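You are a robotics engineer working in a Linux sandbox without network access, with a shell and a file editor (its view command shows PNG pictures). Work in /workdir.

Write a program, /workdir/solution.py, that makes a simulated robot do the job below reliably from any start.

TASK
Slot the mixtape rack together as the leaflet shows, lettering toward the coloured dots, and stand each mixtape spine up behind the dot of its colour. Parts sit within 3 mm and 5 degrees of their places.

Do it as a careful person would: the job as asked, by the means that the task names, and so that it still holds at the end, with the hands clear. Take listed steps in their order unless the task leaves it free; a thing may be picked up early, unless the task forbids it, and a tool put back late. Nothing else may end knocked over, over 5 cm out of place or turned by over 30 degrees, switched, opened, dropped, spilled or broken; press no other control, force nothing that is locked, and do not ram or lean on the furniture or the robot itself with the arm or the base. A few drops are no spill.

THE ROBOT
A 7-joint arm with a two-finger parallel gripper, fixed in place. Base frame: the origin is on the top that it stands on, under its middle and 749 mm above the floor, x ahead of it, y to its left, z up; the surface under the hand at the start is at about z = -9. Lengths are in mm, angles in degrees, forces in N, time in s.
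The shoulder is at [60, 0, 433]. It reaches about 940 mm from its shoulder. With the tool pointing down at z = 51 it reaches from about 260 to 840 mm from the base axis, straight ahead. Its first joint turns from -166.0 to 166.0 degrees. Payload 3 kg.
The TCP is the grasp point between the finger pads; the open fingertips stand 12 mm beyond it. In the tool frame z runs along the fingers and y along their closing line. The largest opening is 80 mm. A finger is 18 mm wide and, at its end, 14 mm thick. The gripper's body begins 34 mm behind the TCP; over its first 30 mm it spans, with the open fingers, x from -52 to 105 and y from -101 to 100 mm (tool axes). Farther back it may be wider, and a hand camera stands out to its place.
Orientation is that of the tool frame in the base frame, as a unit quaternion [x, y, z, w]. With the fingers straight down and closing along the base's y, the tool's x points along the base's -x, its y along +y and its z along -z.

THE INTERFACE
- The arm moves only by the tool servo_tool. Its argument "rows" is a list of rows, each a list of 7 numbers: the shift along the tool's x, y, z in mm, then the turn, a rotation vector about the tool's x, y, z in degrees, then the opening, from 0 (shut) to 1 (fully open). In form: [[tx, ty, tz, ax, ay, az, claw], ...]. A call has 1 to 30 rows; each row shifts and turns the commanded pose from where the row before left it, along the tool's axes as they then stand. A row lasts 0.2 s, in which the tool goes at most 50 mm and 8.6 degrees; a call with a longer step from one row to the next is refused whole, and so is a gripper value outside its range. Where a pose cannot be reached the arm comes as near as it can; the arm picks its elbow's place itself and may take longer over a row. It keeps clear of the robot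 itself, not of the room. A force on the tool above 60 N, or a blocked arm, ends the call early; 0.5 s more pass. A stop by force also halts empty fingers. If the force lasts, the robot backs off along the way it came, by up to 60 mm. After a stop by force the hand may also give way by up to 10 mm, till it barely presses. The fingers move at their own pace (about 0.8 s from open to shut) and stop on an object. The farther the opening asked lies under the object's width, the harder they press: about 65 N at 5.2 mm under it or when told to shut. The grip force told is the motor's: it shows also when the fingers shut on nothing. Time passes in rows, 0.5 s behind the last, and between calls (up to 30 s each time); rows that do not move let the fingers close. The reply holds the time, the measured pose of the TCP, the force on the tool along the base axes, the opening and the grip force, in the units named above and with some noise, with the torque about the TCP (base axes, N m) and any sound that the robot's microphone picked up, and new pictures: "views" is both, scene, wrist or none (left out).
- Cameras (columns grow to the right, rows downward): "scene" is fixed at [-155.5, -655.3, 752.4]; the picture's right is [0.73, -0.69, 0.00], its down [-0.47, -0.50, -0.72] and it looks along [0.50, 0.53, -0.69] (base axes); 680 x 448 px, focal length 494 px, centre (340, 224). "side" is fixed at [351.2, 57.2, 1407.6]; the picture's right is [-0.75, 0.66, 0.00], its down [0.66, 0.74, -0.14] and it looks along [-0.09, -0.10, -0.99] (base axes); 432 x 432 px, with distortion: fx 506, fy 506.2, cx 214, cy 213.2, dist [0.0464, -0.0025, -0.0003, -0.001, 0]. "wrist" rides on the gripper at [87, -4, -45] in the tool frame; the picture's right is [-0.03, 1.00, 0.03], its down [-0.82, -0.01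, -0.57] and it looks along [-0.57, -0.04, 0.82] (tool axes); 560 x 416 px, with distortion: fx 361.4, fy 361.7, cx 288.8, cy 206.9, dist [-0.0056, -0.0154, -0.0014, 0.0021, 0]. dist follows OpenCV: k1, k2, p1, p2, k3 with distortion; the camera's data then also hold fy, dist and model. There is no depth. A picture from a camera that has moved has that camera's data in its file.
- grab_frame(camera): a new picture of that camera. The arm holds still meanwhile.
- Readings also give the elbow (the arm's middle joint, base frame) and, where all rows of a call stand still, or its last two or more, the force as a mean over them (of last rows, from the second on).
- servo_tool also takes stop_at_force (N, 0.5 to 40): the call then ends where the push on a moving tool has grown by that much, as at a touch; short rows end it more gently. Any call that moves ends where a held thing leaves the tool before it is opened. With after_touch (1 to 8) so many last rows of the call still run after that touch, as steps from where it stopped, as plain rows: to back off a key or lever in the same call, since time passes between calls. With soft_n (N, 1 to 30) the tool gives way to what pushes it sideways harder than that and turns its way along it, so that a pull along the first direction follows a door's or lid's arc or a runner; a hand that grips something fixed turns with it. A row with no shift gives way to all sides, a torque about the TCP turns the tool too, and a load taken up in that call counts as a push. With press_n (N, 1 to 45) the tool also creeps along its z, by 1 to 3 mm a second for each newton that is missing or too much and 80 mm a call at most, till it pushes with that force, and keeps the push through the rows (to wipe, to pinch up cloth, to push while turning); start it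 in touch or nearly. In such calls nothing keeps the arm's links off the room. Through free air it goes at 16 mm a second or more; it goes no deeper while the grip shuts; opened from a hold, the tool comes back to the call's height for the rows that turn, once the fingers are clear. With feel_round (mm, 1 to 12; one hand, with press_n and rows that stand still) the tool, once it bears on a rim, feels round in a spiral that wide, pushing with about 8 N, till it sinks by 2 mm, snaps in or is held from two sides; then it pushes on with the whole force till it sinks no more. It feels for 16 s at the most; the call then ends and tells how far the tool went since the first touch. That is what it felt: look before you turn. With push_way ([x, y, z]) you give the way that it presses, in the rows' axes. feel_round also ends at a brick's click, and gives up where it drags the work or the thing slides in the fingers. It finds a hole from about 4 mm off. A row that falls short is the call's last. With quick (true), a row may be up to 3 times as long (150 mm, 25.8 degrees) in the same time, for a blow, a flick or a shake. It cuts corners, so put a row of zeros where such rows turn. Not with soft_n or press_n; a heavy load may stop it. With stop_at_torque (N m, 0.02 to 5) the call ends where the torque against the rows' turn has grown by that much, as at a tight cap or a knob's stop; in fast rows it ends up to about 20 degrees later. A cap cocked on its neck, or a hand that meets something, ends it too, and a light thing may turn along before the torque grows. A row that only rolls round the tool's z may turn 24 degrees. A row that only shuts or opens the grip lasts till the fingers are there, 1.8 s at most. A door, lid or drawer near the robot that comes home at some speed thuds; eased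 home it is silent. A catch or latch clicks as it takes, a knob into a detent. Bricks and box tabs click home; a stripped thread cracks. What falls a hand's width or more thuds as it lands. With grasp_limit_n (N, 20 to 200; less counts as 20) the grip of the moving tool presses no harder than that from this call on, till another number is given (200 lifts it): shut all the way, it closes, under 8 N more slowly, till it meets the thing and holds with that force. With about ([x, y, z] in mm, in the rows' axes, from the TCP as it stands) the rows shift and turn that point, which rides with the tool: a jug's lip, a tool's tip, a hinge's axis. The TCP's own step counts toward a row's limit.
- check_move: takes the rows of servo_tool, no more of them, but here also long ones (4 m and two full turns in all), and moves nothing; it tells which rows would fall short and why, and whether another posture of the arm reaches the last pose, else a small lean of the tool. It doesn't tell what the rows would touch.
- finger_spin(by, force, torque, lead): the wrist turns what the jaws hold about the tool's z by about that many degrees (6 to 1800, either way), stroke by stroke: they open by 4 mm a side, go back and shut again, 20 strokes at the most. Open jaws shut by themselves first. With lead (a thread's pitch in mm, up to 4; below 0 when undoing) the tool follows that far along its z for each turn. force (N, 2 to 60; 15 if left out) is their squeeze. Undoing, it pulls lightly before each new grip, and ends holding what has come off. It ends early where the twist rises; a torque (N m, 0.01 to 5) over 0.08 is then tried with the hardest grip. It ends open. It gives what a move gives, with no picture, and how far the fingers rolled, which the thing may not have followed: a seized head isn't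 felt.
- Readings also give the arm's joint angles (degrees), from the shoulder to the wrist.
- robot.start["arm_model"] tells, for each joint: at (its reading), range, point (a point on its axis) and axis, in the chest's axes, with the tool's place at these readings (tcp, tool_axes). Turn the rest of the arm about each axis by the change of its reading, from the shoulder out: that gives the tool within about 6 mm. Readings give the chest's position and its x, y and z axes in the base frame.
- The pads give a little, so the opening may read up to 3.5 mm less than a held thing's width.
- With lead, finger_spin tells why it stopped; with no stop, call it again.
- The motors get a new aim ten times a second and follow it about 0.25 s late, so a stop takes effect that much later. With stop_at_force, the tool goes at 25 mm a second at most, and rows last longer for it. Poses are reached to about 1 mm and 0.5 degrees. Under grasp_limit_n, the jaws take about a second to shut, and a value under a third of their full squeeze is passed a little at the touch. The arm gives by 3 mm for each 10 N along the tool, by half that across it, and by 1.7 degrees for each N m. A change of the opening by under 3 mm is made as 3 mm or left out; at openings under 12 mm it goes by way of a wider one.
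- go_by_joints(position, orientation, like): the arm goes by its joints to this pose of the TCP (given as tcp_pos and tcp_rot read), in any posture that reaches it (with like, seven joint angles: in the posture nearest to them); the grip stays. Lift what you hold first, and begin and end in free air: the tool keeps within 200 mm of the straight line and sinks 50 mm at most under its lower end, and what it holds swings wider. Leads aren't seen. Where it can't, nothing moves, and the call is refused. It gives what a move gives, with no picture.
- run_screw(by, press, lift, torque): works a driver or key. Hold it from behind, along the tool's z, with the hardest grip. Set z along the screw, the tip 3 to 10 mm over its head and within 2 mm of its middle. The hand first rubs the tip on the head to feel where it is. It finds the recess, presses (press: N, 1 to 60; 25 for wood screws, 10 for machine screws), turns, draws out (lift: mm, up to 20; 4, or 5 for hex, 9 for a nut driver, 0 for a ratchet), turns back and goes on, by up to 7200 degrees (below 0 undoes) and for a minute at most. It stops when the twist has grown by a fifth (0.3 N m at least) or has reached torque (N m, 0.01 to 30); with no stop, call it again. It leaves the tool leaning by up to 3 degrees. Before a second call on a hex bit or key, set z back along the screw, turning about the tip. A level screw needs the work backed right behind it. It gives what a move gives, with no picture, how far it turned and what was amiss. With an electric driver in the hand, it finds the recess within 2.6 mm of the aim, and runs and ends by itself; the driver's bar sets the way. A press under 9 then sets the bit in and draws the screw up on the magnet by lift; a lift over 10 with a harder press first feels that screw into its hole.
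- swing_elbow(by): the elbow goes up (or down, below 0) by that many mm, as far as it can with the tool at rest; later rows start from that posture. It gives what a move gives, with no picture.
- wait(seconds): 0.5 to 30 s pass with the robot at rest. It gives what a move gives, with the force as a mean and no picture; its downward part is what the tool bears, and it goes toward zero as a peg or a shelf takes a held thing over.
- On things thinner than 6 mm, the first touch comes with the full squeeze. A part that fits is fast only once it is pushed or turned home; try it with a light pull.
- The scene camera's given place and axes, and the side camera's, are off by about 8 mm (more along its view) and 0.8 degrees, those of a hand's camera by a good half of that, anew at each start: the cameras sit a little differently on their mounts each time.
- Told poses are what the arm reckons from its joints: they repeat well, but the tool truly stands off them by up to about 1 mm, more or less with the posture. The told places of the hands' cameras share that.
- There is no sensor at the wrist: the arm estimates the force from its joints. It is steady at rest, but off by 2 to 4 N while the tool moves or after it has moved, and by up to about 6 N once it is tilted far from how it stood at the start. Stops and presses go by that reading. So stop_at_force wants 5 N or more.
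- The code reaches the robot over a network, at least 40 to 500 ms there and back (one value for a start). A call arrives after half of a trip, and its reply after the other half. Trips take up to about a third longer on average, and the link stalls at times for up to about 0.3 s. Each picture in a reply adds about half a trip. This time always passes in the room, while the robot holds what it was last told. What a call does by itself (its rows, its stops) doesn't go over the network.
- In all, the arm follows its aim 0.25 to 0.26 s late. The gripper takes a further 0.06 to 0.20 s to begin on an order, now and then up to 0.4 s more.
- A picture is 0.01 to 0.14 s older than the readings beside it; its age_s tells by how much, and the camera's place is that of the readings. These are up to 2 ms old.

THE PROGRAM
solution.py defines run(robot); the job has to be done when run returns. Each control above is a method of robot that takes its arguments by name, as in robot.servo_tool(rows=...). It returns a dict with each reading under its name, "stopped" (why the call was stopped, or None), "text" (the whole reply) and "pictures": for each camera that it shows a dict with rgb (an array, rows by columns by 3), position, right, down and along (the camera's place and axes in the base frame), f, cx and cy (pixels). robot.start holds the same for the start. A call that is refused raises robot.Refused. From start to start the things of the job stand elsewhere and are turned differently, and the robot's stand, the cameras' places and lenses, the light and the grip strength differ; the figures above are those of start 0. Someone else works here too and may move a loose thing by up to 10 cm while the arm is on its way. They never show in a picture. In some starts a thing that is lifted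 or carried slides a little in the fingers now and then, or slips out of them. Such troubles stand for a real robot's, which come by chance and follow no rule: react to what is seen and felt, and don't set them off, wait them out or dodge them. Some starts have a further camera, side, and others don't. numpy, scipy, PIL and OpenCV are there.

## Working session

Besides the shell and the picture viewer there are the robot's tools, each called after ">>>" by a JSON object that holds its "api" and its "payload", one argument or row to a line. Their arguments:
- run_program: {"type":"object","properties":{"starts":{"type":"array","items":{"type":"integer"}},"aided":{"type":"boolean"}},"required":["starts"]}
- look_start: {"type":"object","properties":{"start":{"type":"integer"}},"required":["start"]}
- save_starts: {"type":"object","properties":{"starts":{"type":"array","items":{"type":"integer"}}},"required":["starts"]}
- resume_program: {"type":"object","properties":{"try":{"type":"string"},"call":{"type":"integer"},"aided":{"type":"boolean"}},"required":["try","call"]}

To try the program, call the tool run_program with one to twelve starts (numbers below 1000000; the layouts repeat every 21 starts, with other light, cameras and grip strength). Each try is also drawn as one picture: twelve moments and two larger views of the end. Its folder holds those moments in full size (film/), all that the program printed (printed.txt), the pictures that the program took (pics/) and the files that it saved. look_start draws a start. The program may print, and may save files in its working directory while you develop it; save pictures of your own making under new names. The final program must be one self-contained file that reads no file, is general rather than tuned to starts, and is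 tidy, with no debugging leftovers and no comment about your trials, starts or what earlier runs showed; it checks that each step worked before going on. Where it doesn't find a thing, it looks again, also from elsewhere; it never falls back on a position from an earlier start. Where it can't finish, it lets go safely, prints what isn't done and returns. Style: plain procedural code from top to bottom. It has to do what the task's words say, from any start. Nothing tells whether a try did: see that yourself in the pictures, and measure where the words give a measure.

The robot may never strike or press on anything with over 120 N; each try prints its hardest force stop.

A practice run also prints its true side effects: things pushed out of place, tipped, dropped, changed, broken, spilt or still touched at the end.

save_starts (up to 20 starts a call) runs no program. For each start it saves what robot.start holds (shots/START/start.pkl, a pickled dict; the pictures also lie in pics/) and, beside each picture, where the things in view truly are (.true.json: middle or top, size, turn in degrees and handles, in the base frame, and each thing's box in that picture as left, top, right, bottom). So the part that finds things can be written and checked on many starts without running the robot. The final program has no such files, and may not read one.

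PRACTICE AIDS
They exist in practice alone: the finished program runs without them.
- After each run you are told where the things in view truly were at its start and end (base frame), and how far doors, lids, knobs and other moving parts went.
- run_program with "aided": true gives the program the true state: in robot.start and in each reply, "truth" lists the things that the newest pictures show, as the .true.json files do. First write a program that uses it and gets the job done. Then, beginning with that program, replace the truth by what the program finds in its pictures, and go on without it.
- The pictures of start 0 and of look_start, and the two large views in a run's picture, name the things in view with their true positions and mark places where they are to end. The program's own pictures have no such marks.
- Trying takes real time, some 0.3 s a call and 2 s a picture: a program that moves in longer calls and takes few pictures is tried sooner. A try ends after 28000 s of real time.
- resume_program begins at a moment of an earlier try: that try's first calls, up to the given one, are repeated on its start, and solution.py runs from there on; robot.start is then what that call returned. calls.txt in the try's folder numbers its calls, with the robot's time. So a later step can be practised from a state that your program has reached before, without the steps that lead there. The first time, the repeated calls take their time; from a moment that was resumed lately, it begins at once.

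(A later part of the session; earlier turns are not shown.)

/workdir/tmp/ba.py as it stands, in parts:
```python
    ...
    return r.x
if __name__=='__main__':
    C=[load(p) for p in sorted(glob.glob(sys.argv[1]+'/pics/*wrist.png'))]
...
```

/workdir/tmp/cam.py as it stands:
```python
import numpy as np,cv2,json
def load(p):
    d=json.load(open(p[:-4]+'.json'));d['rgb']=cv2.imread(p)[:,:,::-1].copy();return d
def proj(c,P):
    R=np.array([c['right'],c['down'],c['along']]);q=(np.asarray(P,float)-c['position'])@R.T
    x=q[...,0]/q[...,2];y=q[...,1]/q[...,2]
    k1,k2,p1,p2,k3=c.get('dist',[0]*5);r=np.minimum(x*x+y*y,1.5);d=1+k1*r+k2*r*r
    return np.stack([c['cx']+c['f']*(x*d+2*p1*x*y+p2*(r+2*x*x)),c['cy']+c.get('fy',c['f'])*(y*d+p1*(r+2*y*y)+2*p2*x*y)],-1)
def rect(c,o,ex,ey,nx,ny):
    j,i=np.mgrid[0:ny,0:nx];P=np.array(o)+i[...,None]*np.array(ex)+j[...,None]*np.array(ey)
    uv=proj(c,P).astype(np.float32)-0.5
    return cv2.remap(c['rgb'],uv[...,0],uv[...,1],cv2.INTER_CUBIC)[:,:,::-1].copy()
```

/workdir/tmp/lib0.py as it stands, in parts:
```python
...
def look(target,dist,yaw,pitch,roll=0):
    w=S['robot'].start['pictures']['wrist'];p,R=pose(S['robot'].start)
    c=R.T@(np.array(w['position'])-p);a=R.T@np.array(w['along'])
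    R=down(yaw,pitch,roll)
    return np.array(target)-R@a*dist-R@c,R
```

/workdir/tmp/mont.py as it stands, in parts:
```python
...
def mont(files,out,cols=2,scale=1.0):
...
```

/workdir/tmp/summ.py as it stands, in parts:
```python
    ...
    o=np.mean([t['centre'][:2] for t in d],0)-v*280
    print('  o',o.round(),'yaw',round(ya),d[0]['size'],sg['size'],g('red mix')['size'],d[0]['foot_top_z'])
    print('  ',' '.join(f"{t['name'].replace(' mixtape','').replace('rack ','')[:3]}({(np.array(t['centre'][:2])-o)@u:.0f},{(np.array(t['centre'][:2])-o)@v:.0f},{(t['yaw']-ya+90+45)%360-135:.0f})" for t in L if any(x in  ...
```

View /workdir/tmp/a.png

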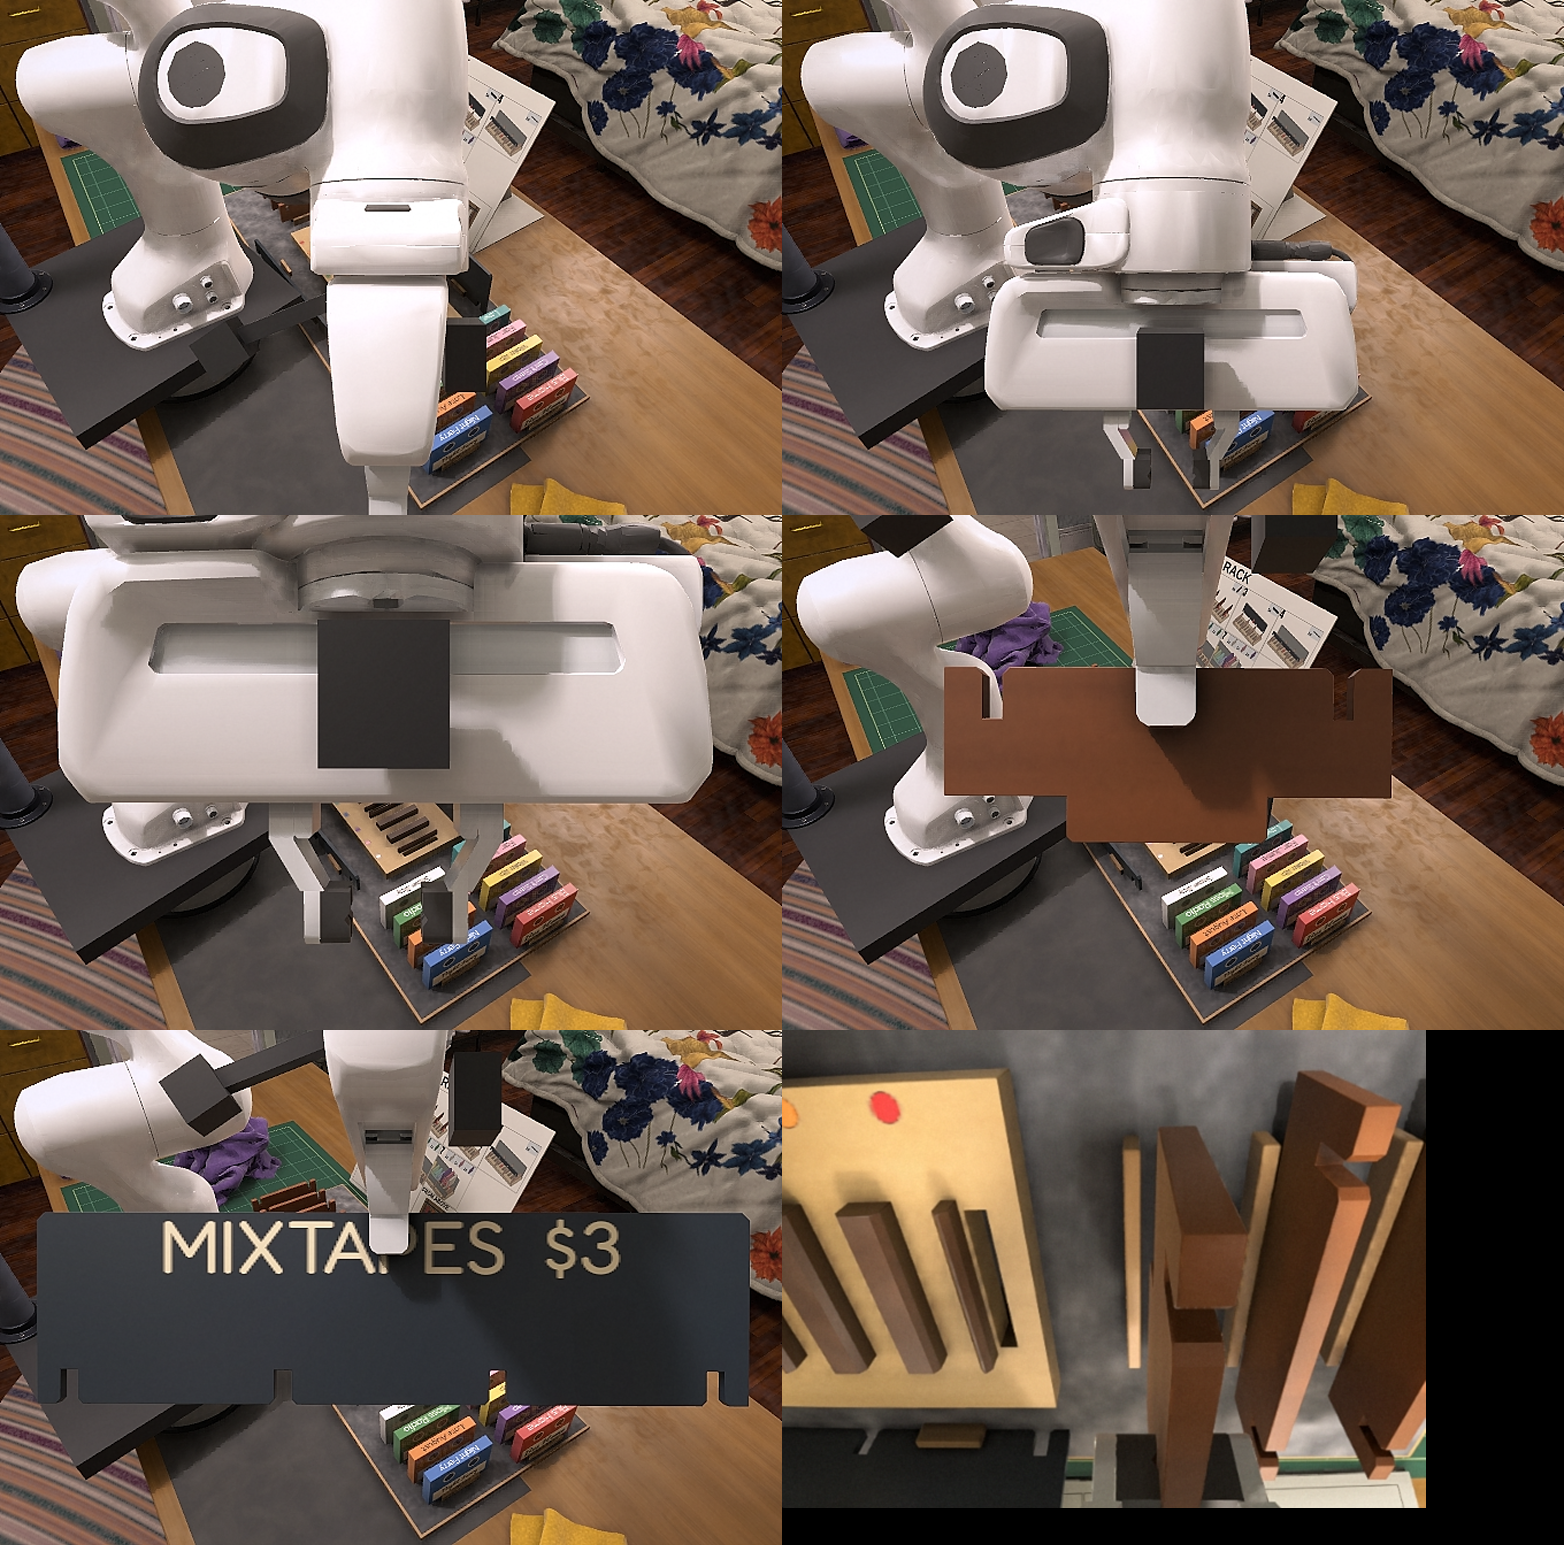

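```bash
mkdir -p /workdir/src; cd /workdir/src; cat > a_head.py <<'E'
"""Slots the mixtape rack together and stands each mixtape behind the dot of its colour.

Lengths are in mm and angles in degrees. A pose is a 4 x 4 matrix. A part's own frame has its origin in
the middle of its lower edge, x along it, y through its thickness and z up. The base has its dots at -x.
"""
import itertools

import cv2
import numpy as np
from scipy.optimize import linear_sum_assignment
from scipy.sparse.csgraph import dijkstra
from scipy.spatial import cKDTree
from scipy.spatial.transform import Rotation


# ---------------------------------------------------------------- poses

def shift(x=0.0, y=0.0, z=0.0):
    pose = np.eye(4)
    pose[:3, 3] = x, y, z
    return pose


def turn(x=0.0, y=0.0, z=0.0):
    pose = np.eye(4)
    pose[:3, :3] = Rotation.from_rotvec([x, y, z], degrees=True).as_matrix()
    return pose


def pose_of(six):
    return shift(*six[:3]) @ turn(*six[3:])


def six_of(pose):
    return np.r_[pose[:3, 3], Rotation.from_matrix(pose[:3, :3]).as_rotvec(degrees=True)]


def inverse(pose):
    return np.linalg.inv(pose)


def moved(pose, points):
    return np.asarray(points, float) @ np.swapaxes(pose[..., :3, :3], -1, -2) + pose[..., None, :3, 3]


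def apart(a, b):
    """Distance and angle between two poses."""
    six = six_of(inverse(a) @ b)
    return np.linalg.norm(six[:3]), np.linalg.norm(six[3:])


def heading(pose):
    return np.degrees(np.arctan2(pose[1, 0], pose[0, 0]))


def unit(vectors):
    return vectors / np.maximum(np.linalg.norm(vectors, axis=-1, keepdims=True), 1e-9)


E
cat > b_shapes.py <<'E'
# ---------------------------------------------------------------- shapes of the kit, up to one common scale

D = dict(BL=180, BW=77.8, BH=19.5, SLOT=54.5, SLOT2=163.5, SX=34.6, SY=4.45, PITCH=33.3, RX=40.8, RH=32, RW=7.9, RC=2.5, RD=4.5,
         NI=4.45, NO=12.3, NC=1.5, ND=3.0,
         DL=75.8, DT=3.9, DH=59, TABX=34.1, TABH=15.2, TABC=1.5, DN=59.5, DNW=3.55, DND=17, DC=2.4, DCH=2.4,
         SL=180, ST=2.95, SH=97.4, RAILH=35, SNW=4.55, SND=17, SC=2.2, STC=3.0, SN1=54.5, SN2=163.5,
         TL=53, TT=8.27, TH=68.1, DOTX=-69.0)
UPRIGHT = turn(x=90)
ACROSS = turn(z=90) @ turn(x=90)


def prism(frame, half, *loops):
    """Outlines in a frame's xy plane, drawn out by `half` to both sides."""
    loops = [np.array(loop, float) for loop in loops]
    return {"frame": frame, "half": half, "from": np.concatenate(loops),
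            "to": np.concatenate([np.roll(loop, -1, 0) for loop in loops])}


def rectangle(x0, x1, y0, y1):
    return [(x0, y0), (x1, y0), (x1, y1), (x0, y1)]


def mirrored(half_outline):
    return half_outline + [(-x, y) for x, y in reversed(half_outline)]


def notch(middle, half, mouth, floor, bevel):
    """A notch with a bevelled mouth, as a piece of an outline that runs towards +x."""
    lip = mouth + np.sign(floor - mouth) * bevel
    return [(middle - half - bevel, mouth), (middle - half, lip), (middle - half, floor),
            (middle + half, floor), (middle + half, lip), (middle + half + bevel, mouth)]


def shape(prisms, counts=None):
    """Prisms together with points spread over their edges."""
    starts, ends = [], []
    for part in prisms:
        a, b = ([moved(part["frame"], np.c_[corners, np.full(len(corners), side * part["half"])]) for side in (-1, 1)]
                for corners in (part["from"], part["to"]))
        starts += [a[0], a[1], a[0]]
        ends += [b[0], b[1], a[1]]
    starts, spans = np.concatenate(starts), np.concatenate(ends) - np.concatenate(starts)
    lengths = np.linalg.norm(spans, axis=1)
    if counts is None:
        counts = np.where(lengths < 3, 0, np.maximum(3, lengths // 3)).astype(int)
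    edge = np.repeat(np.arange(len(counts)), counts)
    along = np.concatenate([np.arange(1, n + 1) / (n + 1) for n in counts])
    low, high = starts.min(0), starts.max(0)
    return {"prisms": prisms, "points": starts[edge] + spans[edge] * along[:, None], "tangents": unit(spans)[edge],
            "edge": edge, "weights": counts[edge] ** -0.5, "middle": (low + high) / 2, "half": (high - low) / 2, "counts": counts}


def kit_shapes(D, old=None):
    from types import SimpleNamespace
    d = SimpleNamespace(**D)
    slots = (-d.SLOT2, -d.SLOT, d.SLOT, d.SLOT2)
    bay = (d.SLOT + d.SLOT2) / 2
    base = [prism(shift(z=d.BH / 2), d.BH / 2, rectangle(-d.BW, d.BW, -d.BL, d.BL), *[rectangle(-d.SX, d.SX, y - d.SY, y + d.SY) for y in slots])]
    wide = mirrored([(d.RW, d.BH), (d.RW, d.RH - d.RD), (d.RW - d.RC, d.RH)])
    narrow = [(d.NI, d.BH), (d.NO, d.BH), (d.NO, d.RH - d.RD), (d.NO - d.RC, d.RH), (d.NI + d.NC, d.RH), (d.NI, d.RH - d.ND)]
    for k, c in enumerate((-bay, 0, bay)):
        for s in (-1, 1):
            base.append(prism(ACROSS, d.RX, [(c + s * d.PITCH / 2 + y, z) for y, z in wide]))
            base.append(prism(ACROSS, d.RX, [(slots[k + (s < 0)] + s * y, z) for y, z in narrow]))
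    div = mirrored([(d.TABX - d.TABC, 0), (d.TABX, d.TABC), (d.TABX, d.TABH), (d.DL, d.TABH), (d.DL, d.DH)] + notch(d.DN, d.DNW, d.DH, d.DH - d.DND, d.DC)[::-1])
    board = lambda h: [prism(UPRIGHT, d.ST, mirrored(notch(d.SN1, d.SNW, 0, d.SND, d.SC) + notch(d.SN2, d.SNW, 0, d.SND, d.SC) + [(d.SL, 0), (d.SL, h - d.STC), (d.SL - d.STC, h)]))]
    P = dict(base=base, divider=[prism(UPRIGHT, d.DT, div)], sign=board(d.SH), rail=board(d.RAILH), tape=[prism(UPRIGHT, d.TT, rectangle(-d.TL, d.TL, 0, d.TH))])
    return {k: shape(p, old[k]["counts"] if old else None) for k, p in P.items()}


SHAPES = kit_shapes(D)


E
cat > c_fit.py <<'E'
# ---------------------------------------------------------------- pictures

def told_camera(picture):
    pose = shift(*picture["position"])
    pose[:3, :3] = Rotation.from_matrix(np.array([picture["right"], picture["down"], picture["along"]]).T).as_matrix()
    return pose


def told_tool(reply):
    pose = shift(*reply["tcp_pos"])
    pose[:3, :3] = Rotation.from_quat(reply["tcp_rot"]).as_matrix()
    return pose


def view_of(picture):
    image = np.asarray(picture["rgb"], np.float32)
    smooth = cv2.GaussianBlur(image, (0, 0), 0.6)
    return {"image": smooth, "camera": told_camera(picture), "dist": picture.get("dist", [0] * 5),
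            "focal": np.array([picture["f"], picture.get("fy", picture["f"])]),
            "centre": np.array([picture["cx"], picture["cy"]]) - 0.5,
            "grain": np.median(np.linalg.norm(np.diff(smooth, axis=1), axis=2))}


def wrist_view(world, picture, width):
    view = view_of(picture)
    view.update(tool=view["camera"] @ inverse(world["told_mount"]), slack=np.eye(4), width=width)
    view["camera"] = view["tool"] @ world["mount"]
    return view


def pixels(view, points):
    """Pixels of points that are given in the camera's frame."""
    depth = np.maximum(points[..., 2], 1e-3)
    x, y = points[..., 0] / depth, points[..., 1] / depth
    k1, k2, p1, p2, k3 = view["dist"]
    a, b = np.clip(x, -1.2, 1.2), np.clip(y, -0.9, 0.9)
    r = a * a + b * b
    gain = 1 + r * (k1 + r * (k2 + r * k3))
    bent = np.stack([x * gain + 2 * p1 * a * b + p2 * (r + 2 * a * a),
                     y * gain + 2 * p2 * a * b + p1 * (r + 2 * b * b)], -1)
    return np.clip(bent * view["focal"] + view["centre"], -9999, 9999)


def project(view, points):
    return pixels(view, moved(inverse(view["camera"]), points))


def in_picture(view, spots, border=2):
    rows, columns = view["image"].shape[:2]
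    return np.all((spots >= border) & (spots <= np.array([columns, rows]) - 1 - border), -1)


def colours_at(view, spots):
    """Colours at a two-dimensional array of pixels."""
    return cv2.remap(view["image"], spots.astype(np.float32), None, cv2.INTER_LINEAR, borderMode=cv2.BORDER_REPLICATE)


def rays(view, spots):
    flat = (np.asarray(spots, float).reshape(-1, 1, 2) - view["centre"]) / view["focal"]
    flat = cv2.undistortPoints(flat, np.eye(3), np.array(view["dist"], float)).reshape(-1, 2)
    return unit(np.c_[flat, np.ones(len(flat))] @ view["camera"][:3, :3].T)


def on_level(view, spots, z):
    """Where the rays through these pixels meet the level z."""
    eye, ways = view["camera"][:3, 3], rays(view, spots)
    return eye + ways * ((z - eye[2]) / np.minimum(ways[:, 2:], -1e-3))


# ---------------------------------------------------------------- fitting shapes to the edges in pictures

def placed(world, thing, view):
    """What takes a thing's shape to its place and size at the time of a picture."""
    pose = view["tool"] @ view["slack"] @ thing["pose"] if thing.get("held") else thing["pose"]
    return pose @ np.diag([world["scale"]] * 3 + [1])


def blocked(part, pose, eye, points):
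    """Which points a prism hides from the eye."""
    back = inverse(pose @ part["frame"])
    eye, points = moved(back, [eye]), moved(back, points)
    ways = points - 0.5 * unit(points - eye) - eye + 1e-7
    low, high = np.r_[part["from"].min(0), -part["half"]], np.r_[part["from"].max(0), part["half"]]
    enter = np.maximum(np.minimum((low - eye) / ways, (high - eye) / ways).max(1), 0)
    leave = np.minimum(np.maximum((low - eye) / ways, (high - eye) / ways).min(1), 1)
    hidden = leave > enter + 2e-5
    if hidden.any():
        start = (eye + ways * (enter[:, None] + 1e-5))[hidden, None, :2]
        way = (ways * (leave - enter)[:, None])[hidden, None, :2]
        a, b = part["from"] - start, part["to"] - start
        side_a, side_b = (way[..., 0] * c[..., 1] - way[..., 1] * c[..., 0] for c in (a, b))
        crossing = (side_a > 0) != (side_b > 0)
        where = (a[..., 0] * b[..., 1] - a[..., 1] * b[..., 0]) / np.where(crossing, side_b - side_a, 1)
        crossing &= where > 0
        hidden[hidden] = (crossing.sum(1) % 2 == 1) | (crossing & (where < 1)).any(1)
    return hidden


def visible(world, view, points, things):
    """Which points lie in the picture, hidden neither by these things nor by the robot."""
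    screens = [(part, placed(world, thing, view)) for thing in things for part in SHAPES[thing["kind"]]["prisms"]]
    screens += [(prism(pose, half[2] + 3, rectangle(-half[0] - 3, half[0] + 3, -half[1] - 3, half[1] + 3)), np.eye(4))
                for pose, half in STAND]
    if "tool" in view:
        finger = np.array([(0.3, 14), (16, 14), (17, -4), (31, -24), (31, -40), (0.3, -40)]) + [view["width"] / 2, 0]
        screens += [(prism(ACROSS, 12, finger * [side, 1]), view["tool"] @ view["slack"]) for side in (-1, 1)]
    seen = in_picture(view, project(view, points), 4)
    for part, pose in screens:
        if seen.any():
            seen[seen] = ~blocked(part, pose, view["camera"][:3, 3], points[seen])
    return seen


def edge_hits(world, view, thing, things, reach):
    """For the points on a thing's edges that should be seen, the edge in the picture within `reach` pixels."""
    form, pose = SHAPES[thing["kind"]], placed(world, thing, view)
    index = np.flatnonzero(visible(world, view, moved(pose, form["points"]), things))
    spots = project(view, moved(pose, form["points"][index]))
    steps = project(view, moved(pose, form["points"][index] + form["tangents"][index])) - spots
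    long_enough = np.linalg.norm(steps, axis=1) > 0.35
    index, spots, steps = index[long_enough], spots[long_enough], steps[long_enough]
    if len(index) < 6:
        return None
    tangents = unit(steps)
    normals = tangents[:, ::-1] * [1, -1]

    # The search stops half way to the next edge of the same thing.
    near = cKDTree(spots).query(spots, min(24, len(index)))[1]
    gaps = spots[near] - spots[:, None]
    beside = np.einsum("nkc,nc->nk", gaps, normals)
    rival = ((form["edge"][index][near] != form["edge"][index][:, None])
             & (abs(np.einsum("nkc,nc->nk", tangents[near], tangents)) > 0.9)
             & (abs(np.einsum("nkc,nc->nk", gaps, tangents)) < 1.8 * np.linalg.norm(steps, axis=1)[:, None]))
    upper = np.where(rival & (beside >= 0), beside, 99).min(1)
    lower = np.where(rival & (beside < 0), beside, -99).max(1)

    offsets = np.arange(-reach - 1, reach + 1.1, 0.5)
    line = spots[:, None] + offsets[:, None] * normals[:, None]
    profile = sum(colours_at(view, line + step * tangents[:, None]) for step in (-1.5, 0, 1.5)) / 3
    slope = np.linalg.norm(profile[:, 2:] - profile[:, :-2], axis=2)
    before, here, after, offsets = slope[:, :-2], slope[:, 1:-1], slope[:, 2:], offsets[2:-2]
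    floor = 0.8 + 1.1 * view["grain"]
    peak = (here >= before) & (here > after) & (here > floor)
    own = (offsets <= upper[:, None] / 2 + 0.3) & (offsets >= lower[:, None] / 2 - 0.3)
    merit = (peak & own) * np.sqrt(here) * np.exp(-(offsets / reach) ** 2)
    rows, best = np.arange(len(index)), merit.argmax(1)
    found = merit[rows, best] > 0
    a, b, c = before[rows, best], here[rows, best], after[rows, best]
    miss = offsets[best] + 0.25 * (c - a) / np.maximum(2 * b - a - c, 1e-6)
    crowding = np.clip((np.minimum(upper, -lower) - 1.5) / 3, 0.15, 1)
    weights = form["weights"][index] * crowding * b * b / (b * b + 9 * floor * floor)
    return {"view": view, "thing": thing, "index": index[found], "normals": normals[found], "weights": weights[found],
            "spots": (spots + miss[:, None] * normals)[found], "expected": index,
            "confirmed": (peak & (abs(offsets) <= 1.1)).any(1)}


def misses_and_slopes(world, hit):
    """How far the shape lies off the edges found, and how that changes with mount, scale, arm slack and pose."""
    view, thing = hit["view"], hit["thing"]
    held = thing.get("held", False)
    own = SHAPES[thing["kind"]]["points"][hit["index"]] * world["scale"]
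    to_tool = thing["pose"] if held else inverse(view["tool"] @ view["slack"]) @ thing["pose"]
    in_tool = moved(to_tool, own)
    in_camera = moved(inverse(world["mount"]), in_tool)
    misses = ((pixels(view, in_camera) - hit["spots"]) * hit["normals"]).sum(1)
    pull = hit["normals"] * view["focal"] / in_camera[:, 2:]
    by_camera = np.c_[pull, -(pull * in_camera[:, :2]).sum(1) / in_camera[:, 2]]
    by_tool = by_camera @ world["mount"][:3, :3].T
    by_own = by_tool @ to_tool[:3, :3]
    mount, slack, pose = (np.c_[g, np.radians(np.cross(p, g))]
                          for p, g in ((in_camera, -by_camera), (in_tool, -by_tool), (own, by_own)))
    slopes = np.c_[mount, (own * by_own).sum(1) / world["scale"], slack * (not held), pose]
    return misses, slopes, np.hypot(0.35, 0.1 * np.linalg.norm(pull, axis=1))


def adjust(world, views, things, hits, reach, calibrate):
    """Moves the things, within their "spread" about their "prior", till their edges lie on those found."""
    first_thing = 7 + 6 * len(views)
    slack = ARM_SLACK if len(views) > 1 else ARM_SLACK * 1e-3
    spread = np.concatenate([np.r_[MOUNT_SPREAD, 0.05] * (1 if calibrate else 1e-5)]
                            + [slack] * len(views) + [thing["spread"] for thing in things])
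    for _ in range(3):
        strain = np.concatenate([np.r_[six_of(inverse(world["told_mount"]) @ world["mount"]), 0] * calibrate]
                                + [six_of(view["slack"]) for view in views]
                                + [six_of(inverse(thing["prior"]) @ thing["pose"]) for thing in things])
        matrix, vector = np.diag(spread ** -2.0), strain / spread ** 2
        for v, t, hit in hits:
            misses, slopes, noise = misses_and_slopes(world, hit)
            weights = hit["weights"] / noise ** 2 / (1 + (misses / np.maximum(1.5 * noise, reach / 3)) ** 2)
            columns = np.r_[0:7, 7 + 6 * v:13 + 6 * v, first_thing + 6 * t:first_thing + 6 * t + 6]
            matrix[np.ix_(columns, columns)] += slopes.T @ (slopes * weights[:, None])
            vector[columns] += slopes.T @ (misses * weights)
        step = -np.linalg.solve(matrix, vector)
        if calibrate:
            world["mount"] = world["mount"] @ pose_of(step[:6])
            world["scale"] += step[6]
        for view, six in zip(views, step[7:first_thing].reshape(-1, 6)):
            view["slack"] = view["slack"] @ pose_of(six)
            view["camera"] = view["tool"] @ view["slack"] @ world["mount"]
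        for thing, six in zip(things, step[first_thing:].reshape(-1, 6)):
            thing["pose"] = thing["pose"] @ pose_of(six)


def all_hits(world, views, things, others, reach):
    hits = [(v, t, edge_hits(world, view, thing, things + others, reach))
            for v, view in enumerate(views) for t, thing in enumerate(things)]
    return [entry for entry in hits if entry[2]]


def fit(world, views, things, others=(), reaches=(10, 6, 4, 2.5, 2), calibrate=False):
    """Fits things to pictures. Each gets a "match": the share of its edges that the pictures confirm."""
    for reach in reaches:
        hits = all_hits(world, views, things, list(others), reach)
        adjust(world, views, things, hits, reach, calibrate)
    for t, thing in enumerate(things):
        weights = [(SHAPES[thing["kind"]]["weights"][hit["expected"]], hit["confirmed"]) for _, k, hit in hits if k == t]
        thing["shown"] = sum(w.sum() for w, _ in weights)
        thing["match"] = sum(w[good].sum() for w, good in weights) / max(thing["shown"], 5)
    return hits


def guess(kind, pose, spread, held=False):
    return {"kind": kind, "pose": pose, "prior": pose, "spread": np.array(spread, float), "held": held}


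ARM_SLACK = np.array([0.5, 0.5, 0.5, 0.08, 0.08, 0.08])
MOUNT_SPREAD = np.array([4, 4, 6, 0.7, 0.7, 0.7])
STAND = [(shift(-22, 42, 85), np.array([173, 173, 15])), (shift(20, 0, 170), np.array([115, 80, 70]))]
E
cat > /workdir/tmp/shapefit.py <<'E'
import sys,glob,json,pickle;sys.path.insert(0,'tmp')
from cam import load
for f in ('a_head','b_shapes','c_fit'): exec(open(f'src/{f}.py').read())
np.set_printoptions(suppress=True,precision=2,linewidth=170)
def draw(world,view,things,scale=2,others=()):
    im=cv2.resize(np.clip(255*(view['image']/255)**0.7,0,255).astype(np.uint8)[:,:,::-1],None,fx=scale,fy=scale,interpolation=cv2.INTER_CUBIC)
    for t in things:
        h=edge_hits(world,view,t,things+list(others),2)
        if not h: continue
        uv=(project(view,moved(placed(world,t,view),SHAPES[t['kind']]['points'][h['expected']]))+.5)*scale-.5
        for p,g in zip(uv,h['confirmed']): cv2.circle(im,(int(p[0]*4),int(p[1]*4)),3,(0,255,0) if g else (0,0,255),-1,cv2.LINE_AA,2)
    return im
KIND={'rack divider':'divider','front rail':'rail','rack sign':'sign','tape rack base':'base'}
def truth_things(T):
    out=[]
    for t in T:
        k=KIND.get(t['name'],'tape' if t['name'].endswith('mixtape') else None)
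        if k: out.append(dict(guess(k,shift(*t['centre'][:2],t['foot_top_z'][0])@turn(z=t['yaw']+(90 if k=='base' else 0)),[1,1,1,.2 if k=='base' else 2,.2,1]),name=t['name']))
    return out
if __name__=='__main__':
    st=pickle.load(open('shots/1/start.pkl','rb'))
    m=inverse(told_tool(st))@told_camera(st['pictures']['wrist'])
    world=dict(told_mount=m,mount=m@pose_of(np.load('runs/004_start1/he.npy')),scale=354/360)
    T=json.load(open('shots/1/pics/000_scene.true.json'))['things']+[dict(name='tape rack base',centre=[278,-312],yaw=-96,foot_top_z=[0])]
    things=truth_things(T)
    views=[wrist_view(world,load(p),80) for p in sorted(glob.glob('runs/004_start1/pics/*wrist.png'))[5:]]
    hits=fit(world,views,things,reaches=(6,4,3,3),calibrate=True)
    names=[k for k in D if k not in('BL','DOTX','DCH','TABX','TABC')];D0=dict(D)
    for it in range(9):
        reach=4 if it<3 else 2.5
        hits=all_hits(world,views,things,[],reach)
        dS=[kit_shapes({**D,k:D[k]+.01},SHAPES) for k in names]
        ft=7+6*len(views);n=ft+6*len(things);N=n+len(names)
        spread=np.concatenate([np.r_[MOUNT_SPREAD,.05]]+[ARM_SLACK]*len(views)+[t['spread'] for t in things]+[np.full(len(names),2.)])
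        strain=np.concatenate([np.r_[six_of(inverse(m)@world['mount']),0]]+[six_of(v['slack']) for v in views]+[six_of(inverse(t['prior'])@t['pose']) for t in things]+[[D[k]-D0[k] for k in names]])
        A=np.diag(spread**-2.);b=strain/spread**2
        for v,t,h in hits:
            mi,sl,no=misses_and_slopes(world,h);k=h['thing']['kind']
            ex=np.array([((d[k]['points']-SHAPES[k]['points'])[h['index']]*100*sl[:,13:16]).sum(1) for d in dS]).T
            sl=np.c_[sl,ex];w=h['weights']/no**2/(1+(mi/np.maximum(1.5*no,reach/3))**2)
            c=np.r_[0:7,7+6*v:13+6*v,ft+6*t:ft+6*t+6,n:N];A[np.ix_(c,c)]+=sl.T@(sl*w[:,None]);b[c]+=sl.T@(mi*w)
        s=-np.linalg.solve(A,b)
        for k,x in zip(names,s[n:]):D[k]+=x
        SHAPES.update(kit_shapes(D,SHAPES));adjust(world,views,things,hits,reach,True)
    sd=np.sqrt(np.diag(np.linalg.inv(A)))
    print(', '.join(f'{k}={D[k]:.2f}({e:.2f})' for k,e in zip(names,sd[n:])))
    hits=fit(world,views,things,reaches=(2,),calibrate=True)
    print('mount',six_of(inverse(m)@world['mount']),sd[:7],world['scale']*360)
    for v in views:print(six_of(v['slack']),round(v['grain'],2))
    for t in things:print(t['name'],six_of(inverse(t['prior'])@t['pose']),round(t['match'],2))
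    print(np.median(abs(np.concatenate([misses_and_slopes(world,h)[0] for _,_,h in hits]))))
    from mont import mont
    mont([draw(world,views[i],things,2)[:640] for i in (1,3)],'tmp/a.png',1,1)
E
cd /workdir; time python3 tmp/shapefit.py
```

```text
BW=77.83(0.04), BH=17.32(0.16), SLOT=54.35(0.03), SLOT2=163.58(0.04), SX=34.55(0.04), SY=4.17(0.04), PITCH=34.09(0.03), RX=38.87(0.02), RH=29.48(0.17), RW=8.13(0.03), RC=2.24(0.03), RD=9.70(0.08), NI=5.19(0.06), NO=11.56(0.03), NC=2.59(0.07), ND=9.25(0.14), DL=75.87(0.06), DT=3.82(0.02), DH=53.87(0.21), TABH=9.76(0.19), DN=59.49(0.04), DNW=3.34(0.03), DND=17.71(0.07), DC=2.49(0.04), SL=179.77(0.07), ST=2.82(0.03), SH=96.91(0.15), RAILH=35.06(0.15), SNW=4.47(0.04), SND=17.70(0.11), SC=2.47(0.09), STC=3.79(0.12), SN1=54.37(0.05), SN2=163.32(0.06), TL=52.84(0.04), TT=8.15(0.02), TH=67.39(0.13)
mount [ 0.76 -1.41 -1.99 -0.32  0.19  0.32] [0.18 0.23 0.27 0.03 0.03 0.04 0.  ] 354.0492200776909
[-0.72  0.57  0.33 -0.08 -0.05 -0.07] 1.31
[-0.38  0.51  0.3  -0.04  0.01  0.02] 1.16
[-0.4   0.17 -0.01 -0.05 -0.06 -0.01] 1.2
[ 0.29 -0.45 -0.35  0.14 -0.06  0.05] 1.18
[-0.45  0.6   0.96 -0.12  0.09 -0.12] 1.47
[ 0.57 -0.5   0.14  0.08  0.09  0.04] 1.11
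[-0.72  0.41 -0.39  0.01 -0.1  -0.15] 1.44
[ 0.69 -0.14 -0.49  0.05  0.12  0.01] 1.19
[ 1.3  -0.07 -0.06  0.03 -0.21  0.06] 1.13
[-0.25 -0.89 -0.23 -0.04  0.13  0.09] 1.25
[ 0.1  -0.2  -0.2   0.02  0.03  0.08] 1.44
rack divider [ 0.57  0.55  2.03  0.24 -0.08  0.54] 0.95
rack divider [ 0.87  1.31  2.31  0.18 -0.1   0.52] 0.96
rack divider [-0.35 -0.93  2.59 -0.03  0.13  0.22] 0.96
rack divider [ 0.72  0.66  2.83 -0.05 -0.12  0.49] 0.93
front rail [-1.66 -0.   -1.13  0.27  0.28  0.44] 0.95
rack sign [-1.13  0.56 -1.23  0.11  0.2   0.48] 0.91
red mixtape [-1.14 -2.35 -4.83 -3.92  0.13  0.24] 0.82
orange mixtape [ 0.43  1.46  0.46  0.48 -0.08  0.51] 0.95
yellow mixtape [-0.21  0.69  0.15  0.07 -0.04  0.44] 0.98
green mixtape [-0.17  1.    0.34  0.36 -0.    0.58] 0.97
teal mixtape [ 0.58  1.68 -0.24  0.3   0.01  0.46] 0.96
blue mixtape [-0.01  1.86  0.55  0.64 -0.13  0.45] 0.99
purple mixtape [-0.25 -1.47  0.23 -0.39  0.05 -0.54] 0.95
pink mixtape [ 0.13  1.84  0.05  0.37 -0.01  0.44] 0.99
white mixtape [ 0.26  1.79  0.2   0.3  -0.15  0.46] 0.93
tape rack base [-0.3  -0.83  1.49 -0.24  0.06  0.45] 0.88
0.2490296413453227
real	0m9.883s
user	0m11.183s
sys	0m0.204s
```

View /workdir/tmp/a.png

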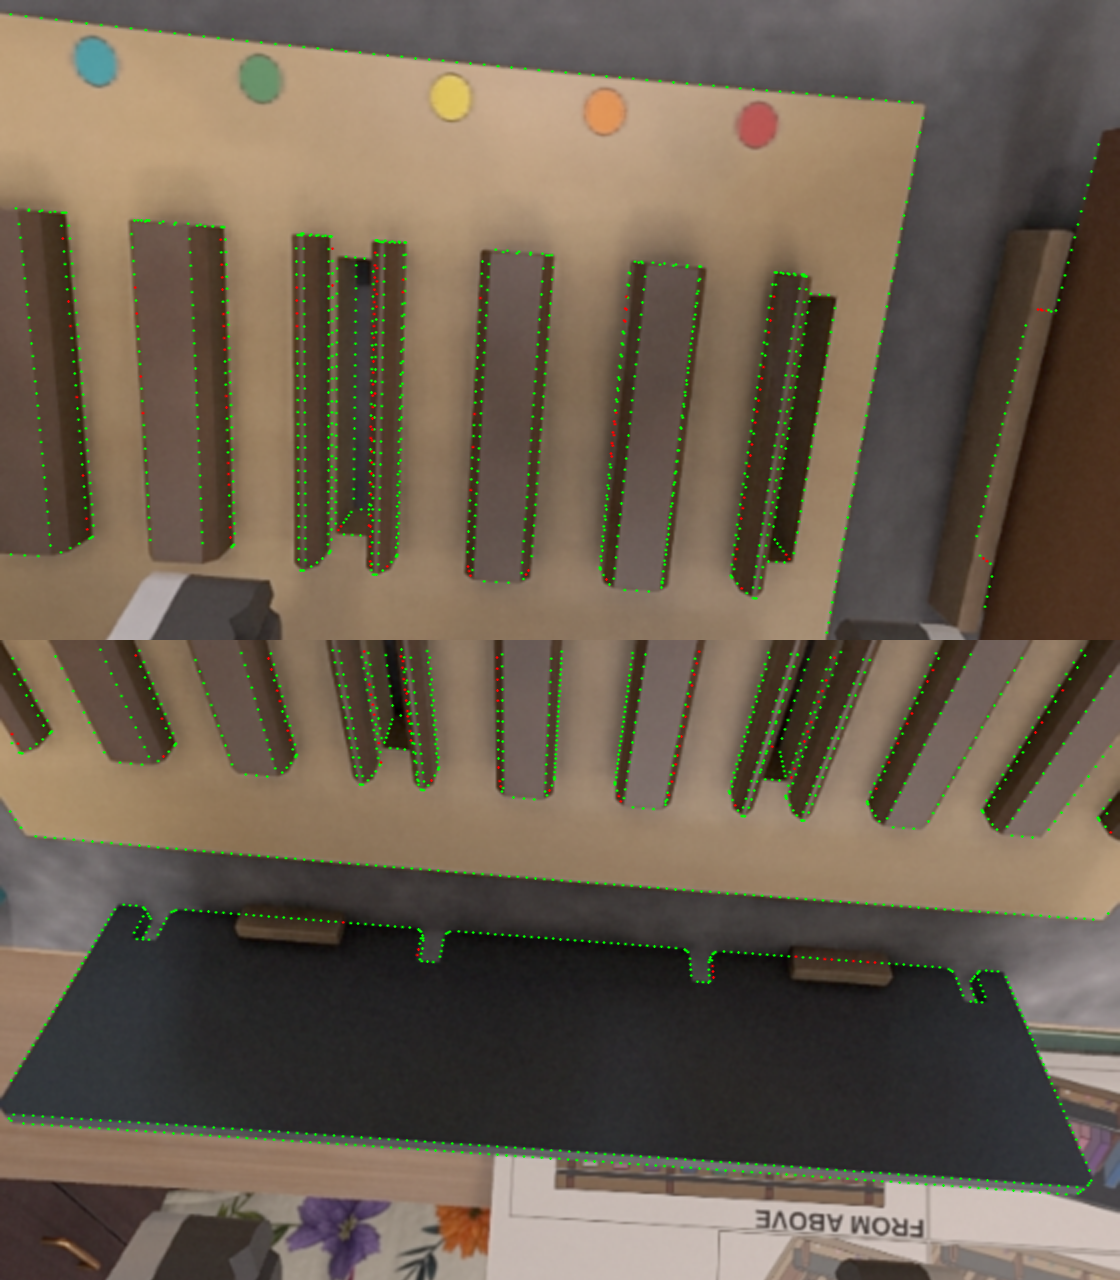

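```bash
cd /workdir; python3 - <<'E'
import re
s=open('src/b_shapes.py').read()
s=re.sub(r'D = dict\(.*?DOTX=-69.0\)','''D = dict(BL=185, BW=80, BH=20, SLOT=56, SLOT2=168, SX=35.5, SY=4.4, PITCH=35, RX=40, RH=33, RW=8.7, RT=6, NI=4.7, NO=12.2, NI2=7.7, NO2=9.5,
         DL=78, DT=4, DH=61, TABX=35, TABH=16, TABC=1.5, DN=61, DNW=3.5, DND=18, DC=2.5, DCH=2.4,
         SL=185, ST=3, SH=100, RAILH=36, SNW=4.6, SND=18, SC=2.5, STC=4.0, SN1=56, SN2=168,
         TL=54.5, TT=8.5, TH=70, DOTX=-71.0)''',s,flags=re.S)
s=s.replace("mirrored([(d.RW, d.BH), (d.RW, d.RH - d.RD), (d.RW - d.RC, d.RH)])","mirrored([(d.RW, d.BH), (d.RT, d.RH)])")
s=s.replace("(d.NO, d.RH - d.RD), (d.NO - d.RC, d.RH), (d.NI + d.NC, d.RH), (d.NI, d.RH - d.ND)]","(d.NO2, d.RH), (d.NI2, d.RH)]")
open('src/b_shapes.py','w').write(s)
s=open('tmp/shapefit.py').read().replace('354/360','354/370').replace("*360","*370").replace("'TABX','TABC')","'TABX','TABC','DH','RH','TH')")
open('tmp/shapefit.py','w').write(s)
E
python3 tmp/shapefit.py | grep -v '^\[\|mixtape'; python3 - <<'E'
import json,glob,numpy as np
R={}
for f in glob.glob('shots/*/pics/000_scene.true.json'):
    T={t['name']:t for t in json.load(open(f))['things']};s=T['rack sign']['size'][0]/370
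    for k in ('rack divider','rack sign','front rail','red mixtape','tape rack base'):
        if k in T:R.setdefault(k,[]).append(np.array(T[k]['size'])/s)
for k,v in R.items():print(k,np.mean(v,0).round(2),np.std(v,0).round(2))
E
```

```text
BW=79.80(0.03), BH=20.97(0.05), SLOT=56.10(0.02), SLOT2=168.24(0.04), SX=35.43(0.04), SY=4.16(0.03), PITCH=35.00(0.03), RX=40.13(0.02), RW=8.28(0.03), RT=5.98(0.02), NI=5.78(0.05), NO=11.85(0.03), NI2=8.08(0.04), NO2=9.50(0.03), DL=77.94(0.06), DT=3.95(0.02), TABH=15.75(0.12), DN=61.12(0.04), DNW=3.44(0.03), DND=18.20(0.07), DC=2.56(0.04), SL=185.09(0.07), ST=2.90(0.03), SH=99.97(0.14), RAILH=35.98(0.14), SNW=4.63(0.03), SND=18.20(0.11), SC=2.52(0.09), STC=3.91(0.12), SN1=56.09(0.04), SN2=168.19(0.06), TL=54.33(0.04), TT=8.37(0.02)
mount [ 0.78 -0.66 -3.18 -0.3   0.2   0.31] [0.18 0.22 0.26 0.03 0.03 0.04 0.  ] 353.5587314401513
rack divider [ 0.4   1.16 -1.34  0.52 -0.06  0.5 ] 0.96
rack divider [ 0.74  1.3  -1.14 -0.07 -0.09  0.49] 0.97
rack divider [-0.24 -1.09 -0.95 -0.06  0.13  0.2 ] 0.97
rack divider [ 0.63  0.7  -0.78 -0.08 -0.1   0.47] 0.9
front rail [-1.48 -0.21  0.32  0.19  0.22  0.44] 0.95
rack sign [-0.89  0.42  0.16 -0.    0.16  0.5 ] 0.92
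tape rack base [-0.15 -0.7   0.39 -0.23  0.1   0.47] 0.94
0.17597420519546583
rack divider [155.91   8.24  60.99] [0.31 0.23 0.22]
rack sign [370.     6.22  99.99] [0.   0.12 0.3 ]
front rail [370.     6.22  36.04] [0.   0.12 0.3 ]
red mixtape [109.02  16.96  70.07] [0.31 0.28 0.34]
tape rack base [370.   159.97  33.06] [0.   0.28 0.29]
```

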